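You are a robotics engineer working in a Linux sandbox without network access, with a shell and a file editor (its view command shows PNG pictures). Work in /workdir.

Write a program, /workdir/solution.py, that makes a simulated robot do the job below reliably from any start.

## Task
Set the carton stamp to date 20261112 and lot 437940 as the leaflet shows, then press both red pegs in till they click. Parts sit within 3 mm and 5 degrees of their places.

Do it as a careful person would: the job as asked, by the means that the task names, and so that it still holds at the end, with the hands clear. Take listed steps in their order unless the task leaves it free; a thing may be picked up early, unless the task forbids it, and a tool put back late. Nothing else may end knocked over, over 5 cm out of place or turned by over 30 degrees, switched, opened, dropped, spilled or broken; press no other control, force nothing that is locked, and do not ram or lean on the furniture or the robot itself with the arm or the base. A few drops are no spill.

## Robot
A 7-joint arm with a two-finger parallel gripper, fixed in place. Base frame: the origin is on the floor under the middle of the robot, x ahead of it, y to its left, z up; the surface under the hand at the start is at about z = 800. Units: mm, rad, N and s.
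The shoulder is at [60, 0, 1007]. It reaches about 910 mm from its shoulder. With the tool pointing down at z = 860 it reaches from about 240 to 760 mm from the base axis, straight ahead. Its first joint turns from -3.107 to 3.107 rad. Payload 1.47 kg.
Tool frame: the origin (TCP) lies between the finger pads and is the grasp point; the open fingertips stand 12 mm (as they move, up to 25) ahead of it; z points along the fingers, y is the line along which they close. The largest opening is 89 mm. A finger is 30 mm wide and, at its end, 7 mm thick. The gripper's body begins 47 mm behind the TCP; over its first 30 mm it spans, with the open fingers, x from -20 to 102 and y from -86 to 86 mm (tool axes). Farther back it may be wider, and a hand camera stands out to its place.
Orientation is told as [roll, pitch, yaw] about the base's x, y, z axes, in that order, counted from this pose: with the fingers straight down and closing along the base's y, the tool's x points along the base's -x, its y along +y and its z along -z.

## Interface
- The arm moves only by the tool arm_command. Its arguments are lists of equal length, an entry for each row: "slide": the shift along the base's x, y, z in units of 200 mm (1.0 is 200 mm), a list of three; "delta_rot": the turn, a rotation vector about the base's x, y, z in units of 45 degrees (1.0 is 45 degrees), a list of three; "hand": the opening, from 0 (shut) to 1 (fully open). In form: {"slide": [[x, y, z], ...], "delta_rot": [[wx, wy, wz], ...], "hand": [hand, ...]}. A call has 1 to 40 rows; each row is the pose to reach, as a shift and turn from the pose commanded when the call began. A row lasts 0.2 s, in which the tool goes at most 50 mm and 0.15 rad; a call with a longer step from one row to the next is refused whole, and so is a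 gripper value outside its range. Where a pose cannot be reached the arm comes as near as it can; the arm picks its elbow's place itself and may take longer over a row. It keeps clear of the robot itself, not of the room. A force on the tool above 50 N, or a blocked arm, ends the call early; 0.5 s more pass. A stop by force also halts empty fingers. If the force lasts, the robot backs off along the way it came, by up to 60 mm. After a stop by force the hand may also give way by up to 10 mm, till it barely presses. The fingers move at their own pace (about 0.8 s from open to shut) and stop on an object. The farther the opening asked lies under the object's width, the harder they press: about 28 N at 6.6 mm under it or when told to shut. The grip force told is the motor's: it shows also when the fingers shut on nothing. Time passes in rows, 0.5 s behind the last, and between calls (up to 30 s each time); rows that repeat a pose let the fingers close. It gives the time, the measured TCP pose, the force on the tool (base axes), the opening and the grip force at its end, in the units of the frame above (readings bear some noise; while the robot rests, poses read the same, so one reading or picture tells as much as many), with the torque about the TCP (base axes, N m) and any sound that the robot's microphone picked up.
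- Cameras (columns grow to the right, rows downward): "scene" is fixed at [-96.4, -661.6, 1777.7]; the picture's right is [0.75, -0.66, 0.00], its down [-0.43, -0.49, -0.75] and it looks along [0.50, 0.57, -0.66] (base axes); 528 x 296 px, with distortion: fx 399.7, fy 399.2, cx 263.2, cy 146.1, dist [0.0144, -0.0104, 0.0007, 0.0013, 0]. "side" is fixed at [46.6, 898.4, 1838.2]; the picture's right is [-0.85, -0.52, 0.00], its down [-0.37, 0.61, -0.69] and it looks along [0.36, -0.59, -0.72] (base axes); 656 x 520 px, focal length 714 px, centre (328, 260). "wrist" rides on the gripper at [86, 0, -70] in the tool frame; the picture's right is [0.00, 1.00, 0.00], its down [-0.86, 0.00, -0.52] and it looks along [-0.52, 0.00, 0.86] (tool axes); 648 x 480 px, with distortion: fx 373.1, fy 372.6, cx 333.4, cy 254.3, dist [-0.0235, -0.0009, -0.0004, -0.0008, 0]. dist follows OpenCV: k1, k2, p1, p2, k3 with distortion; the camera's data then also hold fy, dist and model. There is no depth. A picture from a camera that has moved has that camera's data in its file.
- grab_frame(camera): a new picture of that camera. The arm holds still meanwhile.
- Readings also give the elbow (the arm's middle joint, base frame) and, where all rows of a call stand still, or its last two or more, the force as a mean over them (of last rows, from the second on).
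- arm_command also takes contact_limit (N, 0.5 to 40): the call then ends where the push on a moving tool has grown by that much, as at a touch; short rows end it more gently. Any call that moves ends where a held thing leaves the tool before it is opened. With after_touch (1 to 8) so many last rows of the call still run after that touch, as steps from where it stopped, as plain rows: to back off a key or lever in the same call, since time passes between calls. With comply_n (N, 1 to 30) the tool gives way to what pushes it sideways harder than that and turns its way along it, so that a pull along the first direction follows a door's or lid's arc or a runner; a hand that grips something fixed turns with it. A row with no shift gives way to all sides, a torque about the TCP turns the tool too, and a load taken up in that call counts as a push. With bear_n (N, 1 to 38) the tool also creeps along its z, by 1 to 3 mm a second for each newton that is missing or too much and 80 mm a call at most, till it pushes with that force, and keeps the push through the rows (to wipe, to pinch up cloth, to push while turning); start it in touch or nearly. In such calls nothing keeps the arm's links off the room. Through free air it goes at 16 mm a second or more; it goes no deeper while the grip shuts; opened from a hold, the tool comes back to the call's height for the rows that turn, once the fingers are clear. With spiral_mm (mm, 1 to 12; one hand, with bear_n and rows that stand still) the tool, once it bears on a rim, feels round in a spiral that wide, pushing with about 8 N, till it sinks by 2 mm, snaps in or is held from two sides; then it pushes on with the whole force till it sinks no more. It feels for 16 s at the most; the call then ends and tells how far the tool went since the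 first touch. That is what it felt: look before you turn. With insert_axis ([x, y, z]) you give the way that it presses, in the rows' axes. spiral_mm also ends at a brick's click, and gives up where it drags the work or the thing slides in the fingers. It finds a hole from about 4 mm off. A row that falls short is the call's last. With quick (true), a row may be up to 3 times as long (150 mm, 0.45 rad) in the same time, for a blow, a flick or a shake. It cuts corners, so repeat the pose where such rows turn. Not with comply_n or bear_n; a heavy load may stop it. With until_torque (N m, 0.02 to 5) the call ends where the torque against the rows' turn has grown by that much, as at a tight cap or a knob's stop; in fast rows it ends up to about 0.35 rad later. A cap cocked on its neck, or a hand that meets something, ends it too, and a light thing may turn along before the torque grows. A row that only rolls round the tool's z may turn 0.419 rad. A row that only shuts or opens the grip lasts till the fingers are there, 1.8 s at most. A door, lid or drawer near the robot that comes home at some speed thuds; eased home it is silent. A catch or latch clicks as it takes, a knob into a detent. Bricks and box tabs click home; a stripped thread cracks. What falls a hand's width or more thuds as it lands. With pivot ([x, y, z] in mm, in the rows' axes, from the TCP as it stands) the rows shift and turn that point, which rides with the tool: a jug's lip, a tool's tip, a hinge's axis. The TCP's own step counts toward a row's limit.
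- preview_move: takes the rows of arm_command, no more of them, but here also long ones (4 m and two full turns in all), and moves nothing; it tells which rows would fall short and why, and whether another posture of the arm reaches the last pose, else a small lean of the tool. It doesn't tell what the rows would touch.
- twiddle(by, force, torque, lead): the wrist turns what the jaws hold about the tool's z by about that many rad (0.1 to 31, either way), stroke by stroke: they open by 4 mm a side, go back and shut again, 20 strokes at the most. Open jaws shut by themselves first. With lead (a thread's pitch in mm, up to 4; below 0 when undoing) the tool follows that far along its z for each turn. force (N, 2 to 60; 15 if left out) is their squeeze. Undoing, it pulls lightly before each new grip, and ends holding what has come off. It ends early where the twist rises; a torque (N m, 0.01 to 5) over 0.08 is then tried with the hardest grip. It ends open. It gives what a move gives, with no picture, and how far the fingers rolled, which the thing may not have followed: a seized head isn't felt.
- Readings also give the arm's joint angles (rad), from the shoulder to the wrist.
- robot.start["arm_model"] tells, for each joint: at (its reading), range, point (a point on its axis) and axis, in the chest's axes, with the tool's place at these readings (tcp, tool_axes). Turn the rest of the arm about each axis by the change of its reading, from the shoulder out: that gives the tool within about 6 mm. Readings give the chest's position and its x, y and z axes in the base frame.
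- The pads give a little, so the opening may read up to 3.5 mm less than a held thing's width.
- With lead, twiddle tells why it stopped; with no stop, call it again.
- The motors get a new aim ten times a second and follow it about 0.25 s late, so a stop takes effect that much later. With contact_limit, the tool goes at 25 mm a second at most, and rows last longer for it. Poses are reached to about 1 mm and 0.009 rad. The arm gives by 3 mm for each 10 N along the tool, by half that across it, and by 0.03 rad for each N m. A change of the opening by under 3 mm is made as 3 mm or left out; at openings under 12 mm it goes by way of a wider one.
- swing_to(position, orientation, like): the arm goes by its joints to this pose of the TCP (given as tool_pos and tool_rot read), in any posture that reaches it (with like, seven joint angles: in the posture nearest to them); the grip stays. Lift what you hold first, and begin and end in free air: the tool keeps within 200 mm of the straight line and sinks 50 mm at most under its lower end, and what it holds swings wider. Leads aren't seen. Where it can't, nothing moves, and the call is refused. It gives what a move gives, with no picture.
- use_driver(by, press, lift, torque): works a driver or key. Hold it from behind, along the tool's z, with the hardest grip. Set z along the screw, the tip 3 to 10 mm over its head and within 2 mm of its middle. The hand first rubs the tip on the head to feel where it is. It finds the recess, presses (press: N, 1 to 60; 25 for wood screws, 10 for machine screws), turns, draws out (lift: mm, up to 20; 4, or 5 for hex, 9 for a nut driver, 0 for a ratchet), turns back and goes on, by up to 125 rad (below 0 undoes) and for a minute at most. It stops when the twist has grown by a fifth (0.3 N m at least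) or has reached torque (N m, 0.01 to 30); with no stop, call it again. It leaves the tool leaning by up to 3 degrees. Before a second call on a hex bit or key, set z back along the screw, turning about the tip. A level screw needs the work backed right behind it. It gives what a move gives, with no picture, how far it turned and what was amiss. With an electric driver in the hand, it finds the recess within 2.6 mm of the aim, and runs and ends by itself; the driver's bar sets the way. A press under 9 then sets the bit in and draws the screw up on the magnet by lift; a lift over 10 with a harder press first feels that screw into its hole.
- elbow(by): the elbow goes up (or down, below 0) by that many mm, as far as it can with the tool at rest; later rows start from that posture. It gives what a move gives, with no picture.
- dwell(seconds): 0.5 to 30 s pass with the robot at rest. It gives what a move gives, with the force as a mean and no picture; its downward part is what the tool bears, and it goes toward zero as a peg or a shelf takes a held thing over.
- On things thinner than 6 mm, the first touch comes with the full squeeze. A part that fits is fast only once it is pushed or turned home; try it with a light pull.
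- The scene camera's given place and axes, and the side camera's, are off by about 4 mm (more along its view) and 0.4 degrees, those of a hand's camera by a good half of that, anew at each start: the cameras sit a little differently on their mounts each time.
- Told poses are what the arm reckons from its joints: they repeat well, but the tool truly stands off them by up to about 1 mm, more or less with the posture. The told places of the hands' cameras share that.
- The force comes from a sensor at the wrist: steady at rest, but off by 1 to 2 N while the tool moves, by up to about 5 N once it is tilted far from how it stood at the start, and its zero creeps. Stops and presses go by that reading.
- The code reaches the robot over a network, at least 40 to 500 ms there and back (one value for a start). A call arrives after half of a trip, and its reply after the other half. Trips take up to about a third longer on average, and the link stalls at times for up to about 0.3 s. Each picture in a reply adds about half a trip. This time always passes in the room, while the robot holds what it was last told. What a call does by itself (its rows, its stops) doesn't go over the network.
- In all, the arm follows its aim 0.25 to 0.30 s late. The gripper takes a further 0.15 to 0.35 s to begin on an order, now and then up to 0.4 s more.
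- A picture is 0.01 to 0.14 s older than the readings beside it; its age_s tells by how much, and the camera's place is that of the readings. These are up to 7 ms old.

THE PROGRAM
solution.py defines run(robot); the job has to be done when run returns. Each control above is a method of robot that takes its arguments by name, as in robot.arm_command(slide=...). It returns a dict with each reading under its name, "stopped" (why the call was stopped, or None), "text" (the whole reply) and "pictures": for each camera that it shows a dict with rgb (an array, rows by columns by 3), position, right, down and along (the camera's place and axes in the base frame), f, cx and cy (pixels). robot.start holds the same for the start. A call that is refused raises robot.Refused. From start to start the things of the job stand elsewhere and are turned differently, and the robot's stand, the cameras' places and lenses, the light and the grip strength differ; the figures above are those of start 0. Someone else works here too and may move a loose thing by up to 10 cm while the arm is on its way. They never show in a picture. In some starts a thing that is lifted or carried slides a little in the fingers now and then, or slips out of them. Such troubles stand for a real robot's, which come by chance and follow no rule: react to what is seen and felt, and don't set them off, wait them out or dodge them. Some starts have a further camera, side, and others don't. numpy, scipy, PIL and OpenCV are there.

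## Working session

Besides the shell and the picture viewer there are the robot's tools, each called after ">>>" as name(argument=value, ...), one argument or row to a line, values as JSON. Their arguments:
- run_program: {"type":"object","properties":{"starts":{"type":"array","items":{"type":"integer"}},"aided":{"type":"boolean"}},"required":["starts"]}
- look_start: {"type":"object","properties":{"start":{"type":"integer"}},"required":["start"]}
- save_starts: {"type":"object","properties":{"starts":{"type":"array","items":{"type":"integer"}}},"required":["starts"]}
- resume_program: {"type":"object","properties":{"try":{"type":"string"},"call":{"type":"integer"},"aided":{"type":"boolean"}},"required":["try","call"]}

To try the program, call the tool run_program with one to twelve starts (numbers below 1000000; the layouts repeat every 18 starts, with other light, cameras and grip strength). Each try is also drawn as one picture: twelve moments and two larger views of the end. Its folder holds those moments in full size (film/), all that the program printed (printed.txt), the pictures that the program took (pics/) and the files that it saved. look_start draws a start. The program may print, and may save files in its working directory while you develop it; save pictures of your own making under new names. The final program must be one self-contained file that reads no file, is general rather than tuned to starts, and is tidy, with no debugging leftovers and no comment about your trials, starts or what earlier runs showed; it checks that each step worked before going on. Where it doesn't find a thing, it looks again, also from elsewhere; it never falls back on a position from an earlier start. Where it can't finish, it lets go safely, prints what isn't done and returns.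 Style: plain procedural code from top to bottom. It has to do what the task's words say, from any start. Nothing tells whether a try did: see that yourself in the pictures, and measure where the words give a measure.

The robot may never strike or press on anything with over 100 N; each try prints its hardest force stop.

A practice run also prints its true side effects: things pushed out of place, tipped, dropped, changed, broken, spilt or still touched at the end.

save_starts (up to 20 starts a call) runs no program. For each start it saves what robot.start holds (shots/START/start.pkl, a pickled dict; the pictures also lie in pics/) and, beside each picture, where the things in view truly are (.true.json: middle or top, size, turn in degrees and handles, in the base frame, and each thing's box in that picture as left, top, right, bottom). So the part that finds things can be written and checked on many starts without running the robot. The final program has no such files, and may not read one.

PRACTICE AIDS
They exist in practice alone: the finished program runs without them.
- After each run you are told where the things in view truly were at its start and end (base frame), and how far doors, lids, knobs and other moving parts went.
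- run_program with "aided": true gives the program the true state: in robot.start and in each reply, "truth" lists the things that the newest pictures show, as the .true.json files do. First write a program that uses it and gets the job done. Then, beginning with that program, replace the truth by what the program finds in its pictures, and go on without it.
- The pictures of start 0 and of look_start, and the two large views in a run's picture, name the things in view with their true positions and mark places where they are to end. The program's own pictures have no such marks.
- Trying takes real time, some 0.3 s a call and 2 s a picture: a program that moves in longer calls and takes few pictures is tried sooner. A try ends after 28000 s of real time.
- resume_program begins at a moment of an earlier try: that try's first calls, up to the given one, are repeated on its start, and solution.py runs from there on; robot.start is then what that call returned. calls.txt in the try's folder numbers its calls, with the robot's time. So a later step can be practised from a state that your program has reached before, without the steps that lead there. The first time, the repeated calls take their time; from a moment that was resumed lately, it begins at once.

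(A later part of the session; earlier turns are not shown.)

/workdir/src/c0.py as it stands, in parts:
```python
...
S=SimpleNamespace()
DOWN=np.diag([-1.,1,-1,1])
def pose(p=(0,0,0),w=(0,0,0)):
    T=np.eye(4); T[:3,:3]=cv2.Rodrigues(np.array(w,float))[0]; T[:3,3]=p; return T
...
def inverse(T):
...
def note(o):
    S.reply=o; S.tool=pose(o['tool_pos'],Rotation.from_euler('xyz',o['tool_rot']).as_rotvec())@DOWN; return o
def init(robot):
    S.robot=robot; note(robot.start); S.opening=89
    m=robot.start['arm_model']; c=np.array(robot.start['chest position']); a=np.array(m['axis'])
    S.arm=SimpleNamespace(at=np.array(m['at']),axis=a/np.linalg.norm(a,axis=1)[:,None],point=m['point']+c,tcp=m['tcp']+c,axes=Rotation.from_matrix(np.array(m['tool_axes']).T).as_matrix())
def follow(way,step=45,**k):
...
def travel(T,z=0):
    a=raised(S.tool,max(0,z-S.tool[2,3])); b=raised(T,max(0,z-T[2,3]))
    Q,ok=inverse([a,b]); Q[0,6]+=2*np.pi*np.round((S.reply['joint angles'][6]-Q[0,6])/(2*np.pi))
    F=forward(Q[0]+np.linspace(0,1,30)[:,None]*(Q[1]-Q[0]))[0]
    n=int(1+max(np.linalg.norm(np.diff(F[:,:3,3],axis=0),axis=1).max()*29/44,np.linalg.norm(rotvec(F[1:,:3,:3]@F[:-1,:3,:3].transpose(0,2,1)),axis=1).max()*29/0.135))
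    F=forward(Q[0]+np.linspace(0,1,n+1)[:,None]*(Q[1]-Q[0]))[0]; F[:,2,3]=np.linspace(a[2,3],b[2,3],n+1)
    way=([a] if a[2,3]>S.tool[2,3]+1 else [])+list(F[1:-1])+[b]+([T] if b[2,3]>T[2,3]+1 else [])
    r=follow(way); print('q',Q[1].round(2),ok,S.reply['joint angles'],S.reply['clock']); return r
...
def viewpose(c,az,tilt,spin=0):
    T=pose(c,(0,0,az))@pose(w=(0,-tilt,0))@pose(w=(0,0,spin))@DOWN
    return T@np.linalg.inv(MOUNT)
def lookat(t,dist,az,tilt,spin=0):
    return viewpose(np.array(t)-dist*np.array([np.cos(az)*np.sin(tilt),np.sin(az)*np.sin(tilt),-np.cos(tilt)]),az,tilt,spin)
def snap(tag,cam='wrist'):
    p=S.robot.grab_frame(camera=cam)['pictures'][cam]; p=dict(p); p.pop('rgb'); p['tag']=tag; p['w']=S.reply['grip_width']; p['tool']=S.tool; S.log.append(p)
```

View /workdir/view/c.png

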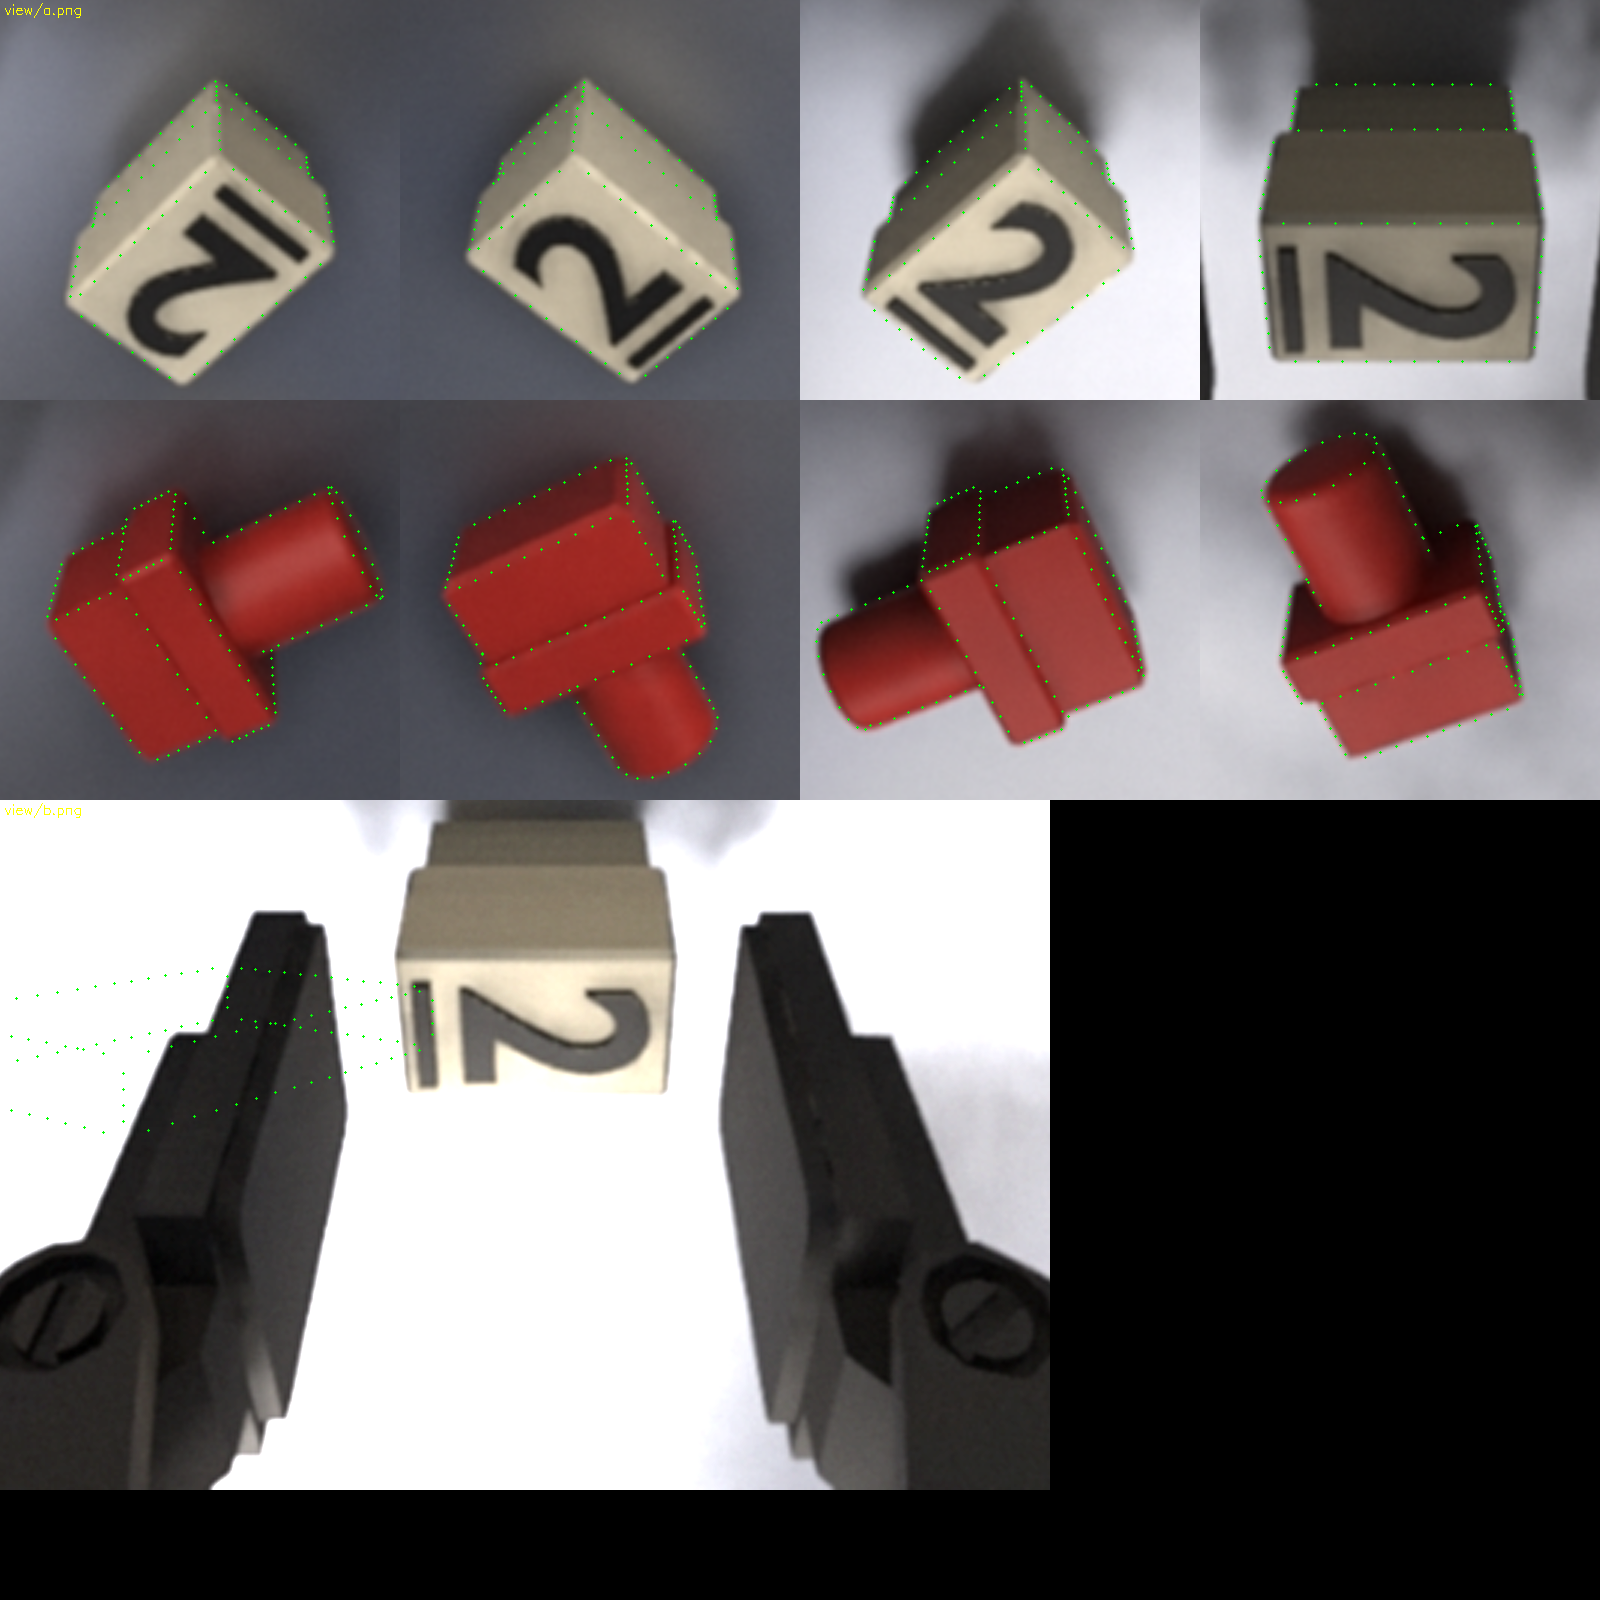

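```bash
cd /workdir
cat src/c0.py > solution.py; cat >> solution.py <<'E'
def run(robot):
    init(robot); S.log=[]; S.opening=12
    import builtins; global print; print=lambda *a: builtins.print(*a) if a[0]=='SHORT' else None
    tr=robot.start['truth']; F=[t for t in tr if 'frame' in t['name']][0]['centre']
    A=np.arctan2(F[1],F[0]-60); sg=np.sign(robot.start['joint angles'][6]); qs=[]
    for r,tilt,azs in ((420,0.12,(-0.66,-0.22,0.22,0.66)),(600,0.3,(0.72,0.36,0,-0.36,-0.72))):
        for a in azs:
            a+=A; travel(viewpose((60+r*np.cos(a),r*np.sin(a),1170),a,tilt,sg*np.pi/2)); snap('survey'); qs.append(S.reply['joint angles'][2])
    S.opening=42
    for az,tilt,spin in ((0.0,0.0,sg*1.57),(sg*0.8,0.5,0),(-sg*0.8,0.5,0),(0,0.1,-sg*2.4)):
        T=lookat([F[0],F[1],818],260,A+az,tilt,spin)
        if inverse([T])[1][0]: travel(T,960); snap('frame'); qs.append(S.reply['joint angles'][2])
    for k,t in enumerate(tr):
        if t['tilt']>2:
            c=t['centre']; a=np.arctan2(c[1],c[0]-60)
            for az,tilt,spin in ((0,0.1,1.57),(0.9,0.75,0),(-0.9,0.75,0)):
                T=lookat(c,210,a+az,tilt,spin)
                if inverse([T])[1][0]: travel(T,960); snap('part%d'%k); qs.append(S.reply['joint angles'][2])
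    if abs(F[0]-627)+abs(F[1]-40)<3:
        for k,c in [(k,t['centre']) for k,t in enumerate(tr) if k in(2,4,6,8,9,10,11,12)]+[(20,(566,-165,821)),(21,(626,-160,821))]:
            a=np.arctan2(c[1],c[0]-60)
            for tilt in (0.0,0.5):
                travel(lookat([c[0],c[1],c[2]+15],165,a+1.57,tilt),900); snap('glyph%d'%k)
    builtins.print(np.abs(qs).max())
    pickle.dump(dict(log=S.log,truth=tr),open('log.pkl','wb'))
E
```

```text
(no output)
```

>>> run_program(
  starts=[36,37,38,41,45,47,48,49,50,53],
  aided=true,
)

```text
start 36: the program ran to its end; ended at 113 s after 72 calls; force stops 0; side effects: none; picture: runs/007_start36/film.png
truly, at the start (base frame, mm): brass stamp frame middle [627.0, 40.0, 817.0], turned -90.0 degrees; number two type block middle [761.0, 261.0, 815.0], turned 150.0 degrees; number zero type block middle [570.0, 471.0, 815.0], turned -156.0 degrees; number two type block middle [719.0, 455.0, 815.0], turned 165.0 degrees; number six type block middle [487.0, -70.0, 815.0], turned -88.0 degrees; number one type block middle [761.0, 92.0, 815.0], turned 175.0 degrees; number one type block middle [490.0, 149.0, 815.0], turned -5.0 degrees; number one type block middle [719.0, 127.0, 815.0], turned 171.0 degrees; number two type block middle [390.0, 100.0, 815.0], turned 159.0 degrees; number four type block middle [427.0, -76.0, 815.0], turned 10.0 degrees; number three type block middle [426.0, 27.0, 815.0], turned -67.0 degrees; number seven type block middle [455.0, -268.0, 815.0], turned 6.0 degrees; number nine type block middle [500.0, -222.0, 815.0], turned 113.0 degrees; number four type block middle [537.0, -6.0, 815.0], turned -9.0 degrees; number zero type block middle [671.0, 408.0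, 815.0], turned 165.0 degrees; red locking peg middle [470.0, 316.0, 810.0], turned -130.0 degrees
truly, at the end (base frame, mm): brass stamp frame middle [627.0, 40.0, 817.0], turned -90.0 degrees; number two type block middle [761.0, 261.0, 815.0], turned 150.0 degrees; number zero type block middle [570.0, 471.0, 815.0], turned -156.0 degrees; number two type block middle [719.0, 455.0, 815.0], turned 165.0 degrees; number six type block middle [487.0, -70.0, 815.0], turned -88.0 degrees; number one type block middle [761.0, 92.0, 815.0], turned 175.0 degrees; number one type block middle [490.0, 149.0, 815.0], turned -5.0 degrees; number one type block middle [719.0, 127.0, 815.0], turned 171.0 degrees; number two type block middle [390.0, 100.0, 815.0], turned 159.0 degrees; number four type block middle [427.0, -76.0, 815.0], turned 10.0 degrees; number three type block middle [426.0, 27.0, 815.0], turned -67.0 degrees; number seven type block middle [455.0, -268.0, 815.0], turned 6.0 degrees; number nine type block middle [500.0, -222.0, 815.0], turned 113.0 degrees; number four type block middle [537.0, -6.0, 815.0], turned -9.0 degrees; number zero type block middle [671.0, 408.0, 815.0], turned 165.0 degrees; red locking peg middle [470.0, 316.0, 810.0], turned -130.0 degrees
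SHORT [546.  498.5 890.5] clock: 61.8 tool_pos: [496.0, 405.9, 908.6] tool_rot: [0.206, -0.204, -1.33] force: [-0.2, 0.3, 0.1] torque: [-0.05, -0.02, -0.01] grip_width: 42.3 grasp_force: 0.1 joint angles: [3.058, -1.162, -1.566, 1.581, -1.422, 1.698, -0.349] elbow: [332.2, 30.1, 1124.0] out of reach, approached as far as the arm can: row 10 (row 10: joint 1 at its end (1 is at the shoulder); short by 10.0 mm and 0.122 rad) joints allow a turn about the tool's z of: [3.316, -2.618] chest position: [-0.1, -0.1, 1007.0] chest axes: [[1.0, 0.0, 0.0], [0.0, 1.0, 0.0], [0.0, 0.0, 1.0]]
SHORT [568.6 473.9 900.6] clock: 63.1 tool_pos: [498.1, 406.4, 907.6] tool_rot: [0.211, -0.188, -1.393] force: [-0.3, 0.3, 0.4] torque: [-0.04, -0.02, -0.01] grip_width: 42.3 grasp_force: 0.0 joint angles: [3.061, -1.141, -1.592, 1.573, -1.396, 1.674, -0.297] elbow: [330.1, 31.0, 1127.9] out of reach, approached as far as the arm can: row 1 (row 1: joint 1 at its end (1 is at the shoulder); short by 5.0 mm and 0.07 rad) joints allow a turn about the tool's z of: [3.316, -2.618] chest position: [-0.1, -0.1, 1007.0] chest axes: [[1.0, 0.0, 0.0], [0.0, 1.0, 0.0], [0.0, 0.0, 1.0]]
2.463

start 37: the program ran to its end; ended at 54 s after 32 calls; force stops 0; side effects: none; picture: runs/007_start37/film.png
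truly, at the start (base frame, mm): brass stamp frame middle [673.0, 10.0, 817.0], turned 86.0 degrees; number two type block middle [544.0, 118.0, 815.0], turned -2.0 degrees; number zero type block middle [447.0, 223.0, 815.0], turned 35.0 degrees; number two type block middle [549.0, 400.0, 815.0], turned -60.0 degrees; number six type block middle [681.0, -360.0, 815.0], turned 73.0 degrees; number one type block middle [558.0, 176.0, 815.0], turned 98.0 degrees; number one type block middle [471.0, 91.0, 815.0], turned 176.0 degrees; number one type block middle [690.0, 403.0, 815.0], turned 143.0 degrees; number two type block middle [823.0, 335.0, 815.0], turned 13.0 degrees; number four type block middle [572.0, -11.0, 815.0], turned -39.0 degrees; number three type block middle [510.0, 286.0, 815.0], turned -30.0 degrees; number seven type block middle [476.0, -145.0, 815.0], turned -21.0 degrees; number nine type block middle [570.0, 44.0, 815.0], turned 143.0 degrees; number four type block middle [497.0, 17.0, 815.0], turned 103.0 degrees; number zero type block middle [618.0, 253.0, 821.0], turned 86.0 degrees; red locking peg middle [402.0, 124.0, 810.0], turned -60.0 degrees
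truly, at the end (base frame, mm): brass stamp frame middle [673.0, 10.0, 817.0], turned 86.0 degrees; number two type block middle [544.0, 118.0, 815.0], turned -2.0 degrees; number zero type block middle [447.0, 223.0, 815.0], turned 35.0 degrees; number two type block middle [549.0, 400.0, 815.0], turned -60.0 degrees; number six type block middle [681.0, -360.0, 815.0], turned 73.0 degrees; number one type block middle [558.0, 176.0, 815.0], turned 98.0 degrees; number one type block middle [471.0, 91.0, 815.0], turned 176.0 degrees; number one type block middle [690.0, 403.0, 815.0], turned 143.0 degrees; number two type block middle [823.0, 335.0, 815.0], turned 13.0 degrees; number four type block middle [572.0, -11.0, 815.0], turned -39.0 degrees; number three type block middle [510.0, 286.0, 815.0], turned -30.0 degrees; number seven type block middle [476.0, -145.0, 815.0], turned -21.0 degrees; number nine type block middle [570.0, 44.0, 815.0], turned 143.0 degrees; number four type block middle [497.0, 17.0, 815.0], turned 103.0 degrees; number zero type block middle [618.0, 253.0, 821.0], turned 86.0 degrees; red locking peg middle [402.0, 124.0, 810.0], turned -60.0 degrees
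1.454

start 38: the program ran to its end; ended at 53 s after 32 calls; force stops 0; side effects: none; picture: runs/007_start38/film.png
truly, at the start (base frame, mm): brass stamp frame middle [526.0, -59.0, 817.0], turned 3.0 degrees; number two type block middle [688.0, 133.0, 815.0], turned -147.0 degrees; number zero type block middle [597.0, 55.0, 815.0], turned -132.0 degrees; number two type block middle [352.0, 162.0, 815.0], turned 64.0 degrees; number six type block middle [495.0, -299.0, 815.0], turned 108.0 degrees; number one type block middle [729.0, 404.0, 815.0], turned -59.0 degrees; number one type block middle [594.0, 109.0, 815.0], turned -151.0 degrees; number one type block middle [686.0, 471.0, 815.0], turned 147.0 degrees; number two type block middle [576.0, 435.0, 815.0], turned -178.0 degrees; number four type block middle [644.0, -232.0, 821.0], turned -172.0 degrees; number three type block middle [522.0, 201.0, 815.0], turned 9.0 degrees; number seven type block middle [438.0, -193.0, 815.0], turned 75.0 degrees; number nine type block middle [717.0, -99.0, 815.0], turned 10.0 degrees; number four type block middle [664.0, 60.0, 815.0], turned -145.0 degrees; number zero type block middle [510.0, 89.0, 815.0], turned 158.0 degrees; red locking peg middle [414.0, 283.0, 810.0], turned 71.0 degrees
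truly, at the end (base frame, mm): brass stamp frame middle [526.0, -59.0, 817.0], turned 3.0 degrees; number two type block middle [688.0, 133.0, 815.0], turned -147.0 degrees; number zero type block middle [597.0, 55.0, 815.0], turned -132.0 degrees; number two type block middle [352.0, 162.0, 815.0], turned 64.0 degrees; number six type block middle [495.0, -299.0, 815.0], turned 108.0 degrees; number one type block middle [729.0, 404.0, 815.0], turned -59.0 degrees; number one type block middle [594.0, 109.0, 815.0], turned -151.0 degrees; number one type block middle [686.0, 471.0, 815.0], turned 147.0 degrees; number two type block middle [576.0, 435.0, 815.0], turned -178.0 degrees; number four type block middle [644.0, -232.0, 821.0], turned -172.0 degrees; number three type block middle [522.0, 201.0, 815.0], turned 9.0 degrees; number seven type block middle [438.0, -193.0, 815.0], turned 75.0 degrees; number nine type block middle [717.0, -99.0, 815.0], turned 10.0 degrees; number four type block middle [664.0, 60.0, 815.0], turned -145.0 degrees; number zero type block middle [510.0, 89.0, 815.0], turned 158.0 degrees; red locking peg middle [414.0, 283.0, 810.0], turned 71.0 degrees
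2.065

start 41: the program ran to its end; ended at 66 s after 32 calls; force stops 0; side effects: none; picture: runs/007_start41/film.png
truly, at the start (base frame, mm): brass stamp frame middle [609.0, -88.0, 817.0], turned -96.0 degrees; number two type block middle [824.0, 276.0, 815.0], turned -169.0 degrees; number zero type block middle [737.0, 200.0, 815.0], turned 60.0 degrees; number two type block middle [491.0, 5.0, 815.0], turned 97.0 degrees; number six type block middle [577.0, -411.0, 815.0], turned -79.0 degrees; number one type block middle [719.0, -153.0, 815.0], turned -59.0 degrees; number one type block middle [458.0, 73.0, 815.0], turned -1.0 degrees; number one type block middle [638.0, 362.0, 815.0], turned 54.0 degrees; number two type block middle [586.0, 335.0, 815.0], turned 54.0 degrees; number four type block middle [782.0, -332.0, 815.0], turned -134.0 degrees; number three type block middle [396.0, -142.0, 815.0], turned 101.0 degrees; number seven type block middle [431.0, -370.0, 815.0], turned -104.0 degrees; number nine type block middle [452.0, -444.0, 815.0], turned 145.0 degrees; number four type block middle [630.0, -435.0, 815.0], turned 116.0 degrees; number zero type block middle [600.0, 186.0, 821.0], turned 173.0 degrees; red locking peg middle [430.0, 278.0, 810.0], turned -21.0 degrees
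truly, at the end (base frame, mm): brass stamp frame middle [609.0, -88.0, 817.0], turned -96.0 degrees; number two type block middle [824.0, 276.0, 815.0], turned -169.0 degrees; number zero type block middle [737.0, 200.0, 815.0], turned 60.0 degrees; number two type block middle [491.0, 5.0, 815.0], turned 97.0 degrees; number six type block middle [577.0, -411.0, 815.0], turned -79.0 degrees; number one type block middle [719.0, -153.0, 815.0], turned -59.0 degrees; number one type block middle [458.0, 73.0, 815.0], turned -1.0 degrees; number one type block middle [638.0, 362.0, 815.0], turned 54.0 degrees; number two type block middle [586.0, 335.0, 815.0], turned 54.0 degrees; number four type block middle [782.0, -332.0, 815.0], turned -134.0 degrees; number three type block middle [396.0, -142.0, 815.0], turned 101.0 degrees; number seven type block middle [431.0, -370.0, 815.0], turned -104.0 degrees; number nine type block middle [452.0, -444.0, 815.0], turned 145.0 degrees; number four type block middle [630.0, -435.0, 815.0], turned 116.0 degrees; number zero type block middle [600.0, 186.0, 821.0], turned 173.0 degrees; red locking peg middle [430.0, 278.0, 810.0], turned -21.0 degrees
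2.557

start 45: the program ran to its end; ended at 67 s after 38 calls; force stops 0; side effects: none; picture: runs/007_start45/film.png
truly, at the start (base frame, mm): brass stamp frame middle [565.0, 316.0, 817.0], turned -43.0 degrees; number two type block middle [374.0, 290.0, 815.0], turned 139.0 degrees; number zero type block middle [219.0, 381.0, 815.0], turned 10.0 degrees; number two type block middle [253.0, 451.0, 815.0], turned 96.0 degrees; number six type block middle [766.0, -11.0, 815.0], turned 123.0 degrees; number one type block middle [371.0, 372.0, 815.0], turned -91.0 degrees; number one type block middle [164.0, 480.0, 815.0], turned 119.0 degrees; number one type block middle [560.0, 484.0, 815.0], turned 78.0 degrees; number two type block middle [454.0, 280.0, 815.0], turned -86.0 degrees; number four type block middle [624.0, 445.0, 815.0], turned 67.0 degrees; number three type block middle [492.0, 487.0, 810.0], turned -39.0 degrees; number seven type block middle [484.0, 177.0, 815.0], turned 160.0 degrees; number nine type block middle [486.0, 110.0, 815.0], turned 171.0 degrees; number four type block middle [863.0, 296.0, 815.0], turned 122.0 degrees; number zero type block middle [446.0, 647.0, 815.0], turned 124.0 degrees; red locking peg middle [434.0, 214.0, 810.0], turned 8.0 degrees
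truly, at the end (base frame, mm): brass stamp frame middle [565.0, 316.0, 817.0], turned -43.0 degrees; number two type block middle [374.0, 290.0, 815.0], turned 139.0 degrees; number zero type block middle [219.0, 381.0, 815.0], turned 10.0 degrees; number two type block middle [253.0, 451.0, 815.0], turned 96.0 degrees; number six type block middle [766.0, -11.0, 815.0], turned 123.0 degrees; number one type block middle [371.0, 372.0, 815.0], turned -91.0 degrees; number one type block middle [164.0, 480.0, 815.0], turned 119.0 degrees; number one type block middle [560.0, 484.0, 815.0], turned 78.0 degrees; number two type block middle [454.0, 280.0, 815.0], turned -86.0 degrees; number four type block middle [624.0, 445.0, 815.0], turned 67.0 degrees; number three type block middle [492.0, 487.0, 810.0], turned -39.0 degrees; number seven type block middle [484.0, 177.0, 815.0], turned 160.0 degrees; number nine type block middle [486.0, 110.0, 815.0], turned 171.0 degrees; number four type block middle [863.0, 296.0, 815.0], turned 122.0 degrees; number zero type block middle [446.0, 647.0, 815.0], turned 124.0 degrees; red locking peg middle [434.0, 214.0, 810.0], turned 8.0 degrees
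2.012

start 47: the program ran to its end; ended at 82 s after 38 calls; force stops 0; side effects: none; picture: runs/007_start47/film.png
truly, at the start (base frame, mm): brass stamp frame middle [613.0, 66.0, 817.0], turned -90.0 degrees; number two type block middle [543.0, 251.0, 815.0], turned -59.0 degrees; number zero type block middle [673.0, 478.0, 815.0], turned -137.0 degrees; number two type block middle [728.0, 143.0, 815.0], turned -58.0 degrees; number six type block middle [687.0, -296.0, 815.0], turned -120.0 degrees; number one type block middle [491.0, 333.0, 815.0], turned -71.0 degrees; number one type block middle [736.0, 95.0, 815.0], turned 141.0 degrees; number one type block middle [737.0, 378.0, 815.0], turned 158.0 degrees; number two type block middle [507.0, 443.0, 815.0], turned 76.0 degrees; number four type block middle [472.0, 34.0, 815.0], turned 58.0 degrees; number three type block middle [601.0, 496.0, 815.0], turned -177.0 degrees; number seven type block middle [491.0, -163.0, 815.0], turned 6.0 degrees; number nine type block middle [515.0, -21.0, 815.0], turned -51.0 degrees; number four type block middle [521.0, -82.0, 815.0], turned -1.0 degrees; number zero type block middle [669.0, 231.0, 814.0], turned 164.0 degrees; red locking peg middle [436.0, 224.0, 810.0], turned 86.0 degrees
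truly, at the end (base frame, mm): brass stamp frame middle [613.0, 66.0, 817.0], turned -90.0 degrees; number two type block middle [543.0, 251.0, 815.0], turned -59.0 degrees; number zero type block middle [673.0, 478.0, 815.0], turned -137.0 degrees; number two type block middle [728.0, 143.0, 815.0], turned -58.0 degrees; number six type block middle [687.0, -296.0, 815.0], turned -120.0 degrees; number one type block middle [491.0, 333.0, 815.0], turned -71.0 degrees; number one type block middle [736.0, 95.0, 815.0], turned 141.0 degrees; number one type block middle [737.0, 378.0, 815.0], turned 158.0 degrees; number two type block middle [507.0, 443.0, 815.0], turned 76.0 degrees; number four type block middle [472.0, 34.0, 815.0], turned 58.0 degrees; number three type block middle [601.0, 496.0, 815.0], turned -177.0 degrees; number seven type block middle [491.0, -163.0, 815.0], turned 6.0 degrees; number nine type block middle [515.0, -21.0, 815.0], turned -51.0 degrees; number four type block middle [521.0, -82.0, 815.0], turned -1.0 degrees; number zero type block middle [669.0, 231.0, 814.0], turned 164.0 degrees; red locking peg middle [436.0, 224.0, 810.0], turned 86.0 degrees
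1.937

start 48: the program ran to its end; ended at 49 s after 32 calls; force stops 0; side effects: none; picture: runs/007_start48/film.png
truly, at the start (base frame, mm): brass stamp frame middle [763.0, 21.0, 817.0], turned -94.0 degrees; number two type block middle [552.0, -46.0, 815.0], turned -32.0 degrees; number zero type block middle [518.0, 170.0, 815.0], turned 94.0 degrees; number two type block middle [607.0, 454.0, 815.0], turned -34.0 degrees; number six type block middle [601.0, 88.0, 815.0], turned -67.0 degrees; number one type block middle [851.0, 269.0, 815.0], turned -168.0 degrees; number one type block middle [645.0, -42.0, 815.0], turned -137.0 degrees; number one type block middle [654.0, 167.0, 815.0], turned 40.0 degrees; number two type block middle [642.0, 401.0, 810.0], turned -83.0 degrees; number four type block middle [685.0, -317.0, 815.0], turned 109.0 degrees; number three type block middle [730.0, 360.0, 821.0], turned 118.0 degrees; number seven type block middle [770.0, -346.0, 815.0], turned -133.0 degrees; number nine type block middle [602.0, -90.0, 815.0], turned -74.0 degrees; number four type block middle [544.0, -163.0, 815.0], turned -49.0 degrees; number zero type block middle [613.0, 30.0, 815.0], turned 66.0 degrees; red locking peg middle [538.0, 95.0, 810.0], turned 162.0 degrees
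truly, at the end (base frame, mm): brass stamp frame middle [763.0, 21.0, 817.0], turned -94.0 degrees; number two type block middle [552.0, -46.0, 815.0], turned -32.0 degrees; number zero type block middle [518.0, 170.0, 815.0], turned 94.0 degrees; number two type block middle [607.0, 454.0, 815.0], turned -34.0 degrees; number six type block middle [601.0, 88.0, 815.0], turned -67.0 degrees; number one type block middle [851.0, 269.0, 815.0], turned -168.0 degrees; number one type block middle [645.0, -42.0, 815.0], turned -137.0 degrees; number one type block middle [654.0, 167.0, 815.0], turned 40.0 degrees; number two type block middle [642.0, 401.0, 810.0], turned -83.0 degrees; number four type block middle [685.0, -317.0, 815.0], turned 109.0 degrees; number three type block middle [730.0, 360.0, 821.0], turned 118.0 degrees; number seven type block middle [770.0, -346.0, 815.0], turned -133.0 degrees; number nine type block middle [602.0, -90.0, 815.0], turned -74.0 degrees; number four type block middle [544.0, -163.0, 815.0], turned -49.0 degrees; number zero type block middle [613.0, 30.0, 815.0], turned 66.0 degrees; red locking peg middle [538.0, 95.0, 810.0], turned 162.0 degrees
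SHORT [613.4 425.7 915.1] clock: 28.1 tool_pos: [716.6, 258.9, 964.4] tool_rot: [-0.115, 0.573, 2.222] force: [0.1, -0.6, 0.5] torque: [0.08, 0.06, 0.0] grip_width: 42.4 grasp_force: 0.0 joint angles: [3.056, -1.255, -1.545, 1.127, -1.883, 1.815, 1.833] elbow: [342.0, 29.2, 1099.2] out of reach, approached as far as the arm can: row 7 (row 7: joint 1 at its end (1 is at the shoulder); short by 37.0 mm and 0.017 rad) joints allow a turn about the tool's z of: [1.222, -4.887] chest position: [-0.1, -0.0, 1007.1] chest axes: [[1.0, -0.0001, 0.0], [0.0001, 1.0, 0.0], [0.0, 0.0, 1.0]]
SHORT [598.5 413.2 912.1] clock: 34.3 tool_pos: [630.0, 368.2, 960.0] tool_rot: [-0.14, -0.036, 2.557] force: [0.1, 0.0, 0.5] torque: [-0.01, 0.01, 0.0] grip_width: 42.4 grasp_force: 0.1 joint angles: [3.058, -1.173, -1.632, 1.065, -1.157, 1.571, 1.585] elbow: [335.0, 29.0, 1118.1] out of reach, approached as far as the arm can: row 11 (row 11: joint 1 at its end (1 is at the shoulder); short by 3.0 mm and 0.14 rad) joints allow a turn about the tool's z of: [1.396, -4.538] chest position: [-0.1, -0.0, 1007.1] chest axes: [[1.0, 0.0, 0.0], [0.0, 1.0, 0.0], [0.0, 0.0, 1.0]]
2.389

start 49: the program ran to its end; ended at 70 s after 36 calls; force stops 0; side effects: none; picture: runs/007_start49/film.png
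truly, at the start (base frame, mm): brass stamp frame middle [556.0, 330.0, 817.0], turned -45.0 degrees; number two type block middle [705.0, 314.0, 815.0], turned 115.0 degrees; number zero type block middle [277.0, 331.0, 815.0], turned -97.0 degrees; number two type block middle [442.0, 435.0, 818.0], turned 27.0 degrees; number six type block middle [729.0, 277.0, 815.0], turned 131.0 degrees; number one type block middle [416.0, 207.0, 815.0], turned -21.0 degrees; number one type block middle [429.0, 267.0, 815.0], turned -170.0 degrees; number one type block middle [357.0, 343.0, 815.0], turned -139.0 degrees; number two type block middle [281.0, 646.0, 815.0], turned 18.0 degrees; number four type block middle [547.0, 155.0, 815.0], turned 86.0 degrees; number three type block middle [490.0, 247.0, 815.0], turned 35.0 degrees; number seven type block middle [624.0, -17.0, 815.0], turned -48.0 degrees; number nine type block middle [358.0, 187.0, 815.0], turned -9.0 degrees; number four type block middle [888.0, 207.0, 815.0], turned 164.0 degrees; number zero type block middle [328.0, 485.0, 821.0], turned -137.0 degrees; red locking peg middle [552.0, 554.0, 810.0], turned 169.0 degrees
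truly, at the end (base frame, mm): brass stamp frame middle [556.0, 330.0, 817.0], turned -45.0 degrees; number two type block middle [705.0, 314.0, 815.0], turned 115.0 degrees; number zero type block middle [277.0, 331.0, 815.0], turned -97.0 degrees; number two type block middle [442.0, 435.0, 818.0], turned 27.0 degrees; number six type block middle [729.0, 277.0, 815.0], turned 131.0 degrees; number one type block middle [416.0, 207.0, 815.0], turned -21.0 degrees; number one type block middle [429.0, 267.0, 815.0], turned -170.0 degrees; number one type block middle [357.0, 343.0, 815.0], turned -139.0 degrees; number two type block middle [281.0, 646.0, 815.0], turned 18.0 degrees; number four type block middle [547.0, 155.0, 815.0], turned 86.0 degrees; number three type block middle [490.0, 247.0, 815.0], turned 35.0 degrees; number seven type block middle [624.0, -17.0, 815.0], turned -48.0 degrees; number nine type block middle [358.0, 187.0, 815.0], turned -9.0 degrees; number four type block middle [888.0, 207.0, 815.0], turned 164.0 degrees; number zero type block middle [328.0, 485.0, 821.0], turned -137.0 degrees; red locking peg middle [552.0, 554.0, 810.0], turned 169.0 degrees
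1.534

start 50: the program ran to its end; ended at 97 s after 44 calls; force stops 0; side effects: none; picture: runs/007_start50/film.png
truly, at the start (base frame, mm): brass stamp frame middle [592.0, -2.0, 817.0], turned -86.0 degrees; number two type block middle [635.0, 140.0, 810.0], turned 94.0 degrees; number zero type block middle [641.0, 261.0, 821.0], turned 7.0 degrees; number two type block middle [407.0, 118.0, 815.0], turned -167.0 degrees; number six type block middle [726.0, -146.0, 815.0], turned 163.0 degrees; number one type block middle [464.0, 349.0, 815.0], turned 62.0 degrees; number one type block middle [575.0, 139.0, 810.0], turned -89.0 degrees; number one type block middle [660.0, 389.0, 815.0], turned 154.0 degrees; number two type block middle [475.0, 19.0, 815.0], turned -15.0 degrees; number four type block middle [543.0, -161.0, 815.0], turned -12.0 degrees; number three type block middle [722.0, -57.0, 815.0], turned 84.0 degrees; number seven type block middle [628.0, -412.0, 815.0], turned 174.0 degrees; number nine type block middle [498.0, -102.0, 815.0], turned 179.0 degrees; number four type block middle [334.0, -179.0, 815.0], turned -77.0 degrees; number zero type block middle [703.0, 178.0, 821.0], turned -69.0 degrees; red locking peg middle [483.0, -206.0, 810.0], turned 156.0 degrees
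truly, at the end (base frame, mm): brass stamp frame middle [592.0, -2.0, 817.0], turned -86.0 degrees; number two type block middle [635.0, 140.0, 810.0], turned 94.0 degrees; number zero type block middle [641.0, 261.0, 821.0], turned 7.0 degrees; number two type block middle [407.0, 118.0, 815.0], turned -167.0 degrees; number six type block middle [726.0, -146.0, 815.0], turned 163.0 degrees; number one type block middle [464.0, 349.0, 815.0], turned 62.0 degrees; number one type block middle [575.0, 139.0, 810.0], turned -89.0 degrees; number one type block middle [660.0, 389.0, 815.0], turned 154.0 degrees; number two type block middle [475.0, 19.0, 815.0], turned -15.0 degrees; number four type block middle [543.0, -161.0, 815.0], turned -12.0 degrees; number three type block middle [722.0, -57.0, 815.0], turned 84.0 degrees; number seven type block middle [628.0, -412.0, 815.0], turned 174.0 degrees; number nine type block middle [498.0, -102.0, 815.0], turned 179.0 degrees; number four type block middle [334.0, -179.0, 815.0], turned -77.0 degrees; number zero type block middle [703.0, 178.0, 821.0], turned -69.0 degrees; red locking peg middle [483.0, -206.0, 810.0], turned 156.0 degrees
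2.599

start 53: the program ran to its end; ended at 59 s after 32 calls; force stops 0; side effects: none; picture: runs/007_start53/film.png
truly, at the start (base frame, mm): brass stamp frame middle [380.0, 365.0, 817.0], turned 31.0 degrees; number two type block middle [413.0, 614.0, 815.0], turned 61.0 degrees; number zero type block middle [264.0, 699.0, 821.0], turned -128.0 degrees; number two type block middle [175.0, 620.0, 821.0], turned 120.0 degrees; number six type block middle [620.0, 119.0, 815.0], turned -139.0 degrees; number one type block middle [201.0, 780.0, 815.0], turned -78.0 degrees; number one type block middle [356.0, 514.0, 815.0], turned 108.0 degrees; number one type block middle [285.0, 815.0, 815.0], turned 0.0 degrees; number two type block middle [379.0, 588.0, 815.0], turned 58.0 degrees; number four type block middle [427.0, 149.0, 815.0], turned -140.0 degrees; number three type block middle [551.0, 473.0, 815.0], turned 43.0 degrees; number seven type block middle [506.0, 211.0, 815.0], turned -131.0 degrees; number nine type block middle [641.0, 202.0, 815.0], turned 57.0 degrees; number four type block middle [535.0, 71.0, 815.0], turned 86.0 degrees; number zero type block middle [173.0, 438.0, 815.0], turned 26.0 degrees; red locking peg middle [100.0, 477.0, 810.0], turned -118.0 degrees
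truly, at the end (base frame, mm): brass stamp frame middle [380.0, 365.0, 817.0], turned 31.0 degrees; number two type block middle [413.0, 614.0, 815.0], turned 61.0 degrees; number zero type block middle [264.0, 699.0, 821.0], turned -128.0 degrees; number two type block middle [175.0, 620.0, 821.0], turned 120.0 degrees; number six type block middle [620.0, 119.0, 815.0], turned -139.0 degrees; number one type block middle [201.0, 780.0, 815.0], turned -78.0 degrees; number one type block middle [356.0, 514.0, 815.0], turned 108.0 degrees; number one type block middle [285.0, 815.0, 815.0], turned 0.0 degrees; number two type block middle [379.0, 588.0, 815.0], turned 58.0 degrees; number four type block middle [427.0, 149.0, 815.0], turned -140.0 degrees; number three type block middle [551.0, 473.0, 815.0], turned 43.0 degrees; number seven type block middle [506.0, 211.0, 815.0], turned -131.0 degrees; number nine type block middle [641.0, 202.0, 815.0], turned 57.0 degrees; number four type block middle [535.0, 71.0, 815.0], turned 86.0 degrees; number zero type block middle [173.0, 438.0, 815.0], turned 26.0 degrees; red locking peg middle [100.0, 477.0, 810.0], turned -118.0 degrees
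0.777
```

```bash
cd /workdir
cat src/c0.py > solution.py; cat >> solution.py <<'E'
def sw(T):
    Q,ok=inverse([T]); t=S.reply['clock']
    o=note(S.robot.swing_to(position=T[:3,3].tolist(),orientation=Rotation.from_matrix((T@DOWN)[:3,:3]).as_euler('xyz').tolist(),like=Q[0].tolist()))
    print('swing',Q[0].round(2),o['joint angles'],round(o['clock']-t,1),(S.tool[:3,3]-T[:3,3]).round(1),o['text'].split('\n')[-1][:80] if 'chest' not in o['text'].split('\n')[-1] else '')
def el(b):
    t=S.reply['clock']; T=S.tool; o=note(S.robot.elbow(by=b)); print('elbow',o['joint angles'],o['elbow'],round(o['clock']-t,1),(S.tool[:3,3]-T[:3,3]).round(1),[l for l in o['text'].split('\n') if ':' not in l])
def run(robot):
    init(robot); S.opening=40
    V=lambda x,y,z,a,t=0: pose((x,y,z),(0,0,a))@pose(w=(0,t,0))@DOWN
    sw(V(500,0,950,1.57))
    for T in (V(500,300,900,1.8),V(500,-250,900,1.2),V(500,0,900,3.1),V(600,100,900,-1.0),V(450,-200,900,-2.5),V(500,200,900,1.57)):
        travel(T)
    el(200); el(200)
    for T in (V(500,300,900,1.8),V(500,-250,900,1.2),V(500,0,900,3.1),V(600,100,900,-1.0),V(450,-200,900,-2.5),V(500,200,900,1.57)):
        sw(T)
    for z in (860,900,860,900): follow([V(500,200,z,1.57)]); print(S.reply['joint angles'],S.reply['clock'])
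    note(robot.dwell(seconds=5)); print(S.reply['joint angles'])
    travel(V(400,-200,900,-2.5)); el(100)
E
```

```text
(no output)
```

>>> run_program(
  starts=[0],
)

```text
start 0: the program ran to its end; ended at 67 s after 22 calls; force stops 0; side effects: none; picture: runs/008_start0/film.png
truly, at the start (base frame, mm): brass stamp frame middle [627.0, 40.0, 817.0], turned -90.0 degrees; number two type block middle [761.0, 261.0, 815.0], turned 150.0 degrees; number zero type block middle [570.0, 471.0, 815.0], turned -156.0 degrees; number two type block middle [719.0, 455.0, 815.0], turned 165.0 degrees; number six type block middle [487.0, -70.0, 815.0], turned -88.0 degrees; number one type block middle [761.0, 92.0, 815.0], turned 175.0 degrees; number one type block middle [490.0, 149.0, 815.0], turned -5.0 degrees; number one type block middle [719.0, 127.0, 815.0], turned 171.0 degrees; number two type block middle [390.0, 100.0, 815.0], turned 159.0 degrees; number four type block middle [427.0, -76.0, 815.0], turned 10.0 degrees; number three type block middle [426.0, 27.0, 815.0], turned -67.0 degrees; number seven type block middle [455.0, -268.0, 815.0], turned 6.0 degrees; number nine type block middle [500.0, -222.0, 815.0], turned 113.0 degrees; number four type block middle [537.0, -6.0, 815.0], turned -9.0 degrees; number zero type block middle [671.0, 408.0, 815.0], turned 165.0 degrees; red locking peg middle [470.0, 316.0, 810.0], turned -130.0 degrees
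truly, at the end (base frame, mm): brass stamp frame middle [627.0, 40.0, 817.0], turned -90.0 degrees; number two type block middle [761.0, 261.0, 815.0], turned 150.0 degrees; number zero type block middle [570.0, 471.0, 815.0], turned -156.0 degrees; number two type block middle [719.0, 455.0, 815.0], turned 165.0 degrees; number six type block middle [487.0, -70.0, 815.0], turned -88.0 degrees; number one type block middle [761.0, 92.0, 815.0], turned 175.0 degrees; number one type block middle [490.0, 149.0, 815.0], turned -5.0 degrees; number one type block middle [719.0, 127.0, 815.0], turned 171.0 degrees; number two type block middle [390.0, 100.0, 815.0], turned 159.0 degrees; number four type block middle [427.0, -76.0, 815.0], turned 10.0 degrees; number three type block middle [426.0, 27.0, 815.0], turned -67.0 degrees; number seven type block middle [455.0, -268.0, 815.0], turned 6.0 degrees; number nine type block middle [500.0, -222.0, 815.0], turned 113.0 degrees; number four type block middle [537.0, -6.0, 815.0], turned -9.0 degrees; number zero type block middle [671.0, 408.0, 815.0], turned 165.0 degrees; red locking peg middle [470.0, 316.0, 810.0], turned -130.0 degrees
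swing [-0.   -0.08  0.    2.18  0.    1.04  1.57] [0.11, -0.075, -0.108, 2.178, -0.01, 1.042, 1.58] 5.5 [ 0.5 -0.7 -0.6] 
q [0.6  0.27 0.   1.89 0.   0.97 1.94] [ True  True] [0.349, 0.278, 0.271, 1.899, -0.086, 0.97, 2.002] 8.9
q [-0.52  0.19  0.    2.01  0.    0.94  1.42] [ True  True] [-0.297, 0.195, -0.227, 2.005, 0.047, 0.949, 1.391] 13.5
q [-0.   -0.01  0.    2.26  0.    0.89  0.04] [ True  True] [-0.077, -0.014, 0.075, 2.262, 0.002, 0.894, 0.042] 18.3
q [ 0.18  0.33  0.    1.82  0.    1.   -1.96] [ True  True] [-0.075, 0.342, 0.29, 1.812, -0.119, 1.011, -1.88] 22.6
q [-0.47 -0.02  0.    2.27  0.    0.89 -1.12] [ True  True] [-0.394, -0.024, -0.077, 2.274, -0.005, 0.885, -1.11] 26.1
q [0.43 0.12 0.   2.1  0.   0.92 2.  ] [ True  True] [0.155, 0.124, 0.281, 2.098, -0.045, 0.925, 2.037] 30.4
elbow [0.154, 0.122, 0.281, 2.098, -0.044, 0.925, 2.032] [143.1, 28.0, 1291.9] 1.3 [ 0.2 -0.3  0.3] []
elbow [0.154, 0.122, 0.281, 2.098, -0.044, 0.925, 2.032] [143.1, 28.0, 1291.9] 1.2 [ 0.   0.  -0.1] []
swing [0.6  0.27 0.   1.89 0.   0.97 1.94] [0.592, 0.274, 0.009, 1.894, -0.007, 0.976, 1.951] 1.8 [0.  0.3 0.1] 
swing [-0.52  0.19  0.    2.01  0.    0.94  1.42] [-0.494, 0.19, -0.024, 2.007, 0.003, 0.942, 1.419] 2.5 [-0.4 -0.2  0.1] 
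swing [-0.   -0.01  0.    2.26  0.    0.89  0.04] [-0.265, -0.016, 0.267, 2.264, 0.0, 0.892, 0.044] 2.7 [-0.2  0.4 -0.4] 
swing [ 0.18  0.33  0.    1.82  0.    1.   -1.96] [0.168, 0.326, 0.016, 1.82, -0.003, 0.995, -1.958] 3.3 [ 0.4 -0.3 -0.1] 
swing [-0.47 -0.02  0.    2.27  0.    0.89 -1.12] [-0.442, -0.021, -0.031, 2.269, -0.007, 0.89, -1.108] 2.3 [-0.2 -0.4 -0.2] 
swing [0.43 0.12 0.   2.1  0.   0.92 2.  ] [0.356, 0.124, 0.075, 2.094, -0.016, 0.927, 2.007] 4.6 [-0.2  0.4 -0.6] 
[0.354, 0.18, 0.072, 2.15, -0.016, 0.808, 2.014] 51.3
[0.356, 0.12, 0.075, 2.096, -0.014, 0.927, 2.007] 52.5
[0.356, 0.185, 0.072, 2.14, -0.016, 0.819, 2.014] 53.7
[0.354, 0.119, 0.075, 2.1, -0.01, 0.92, 2.002] 55.0
[0.354, 0.119, 0.075, 2.1, -0.01, 0.92, 2.002]
q [-0.53 -0.16  0.    2.42  0.    0.88 -1.17] [ True  True] [-0.031, -0.185, -0.494, 2.423, -0.11, 0.885, -1.094] 65.2
elbow [-0.031, -0.183, -0.49, 2.421, -0.11, 0.885, -1.091] [50.9, -23.8, 1304.0] 1.2 [0.4 0.3 0.1] []
```

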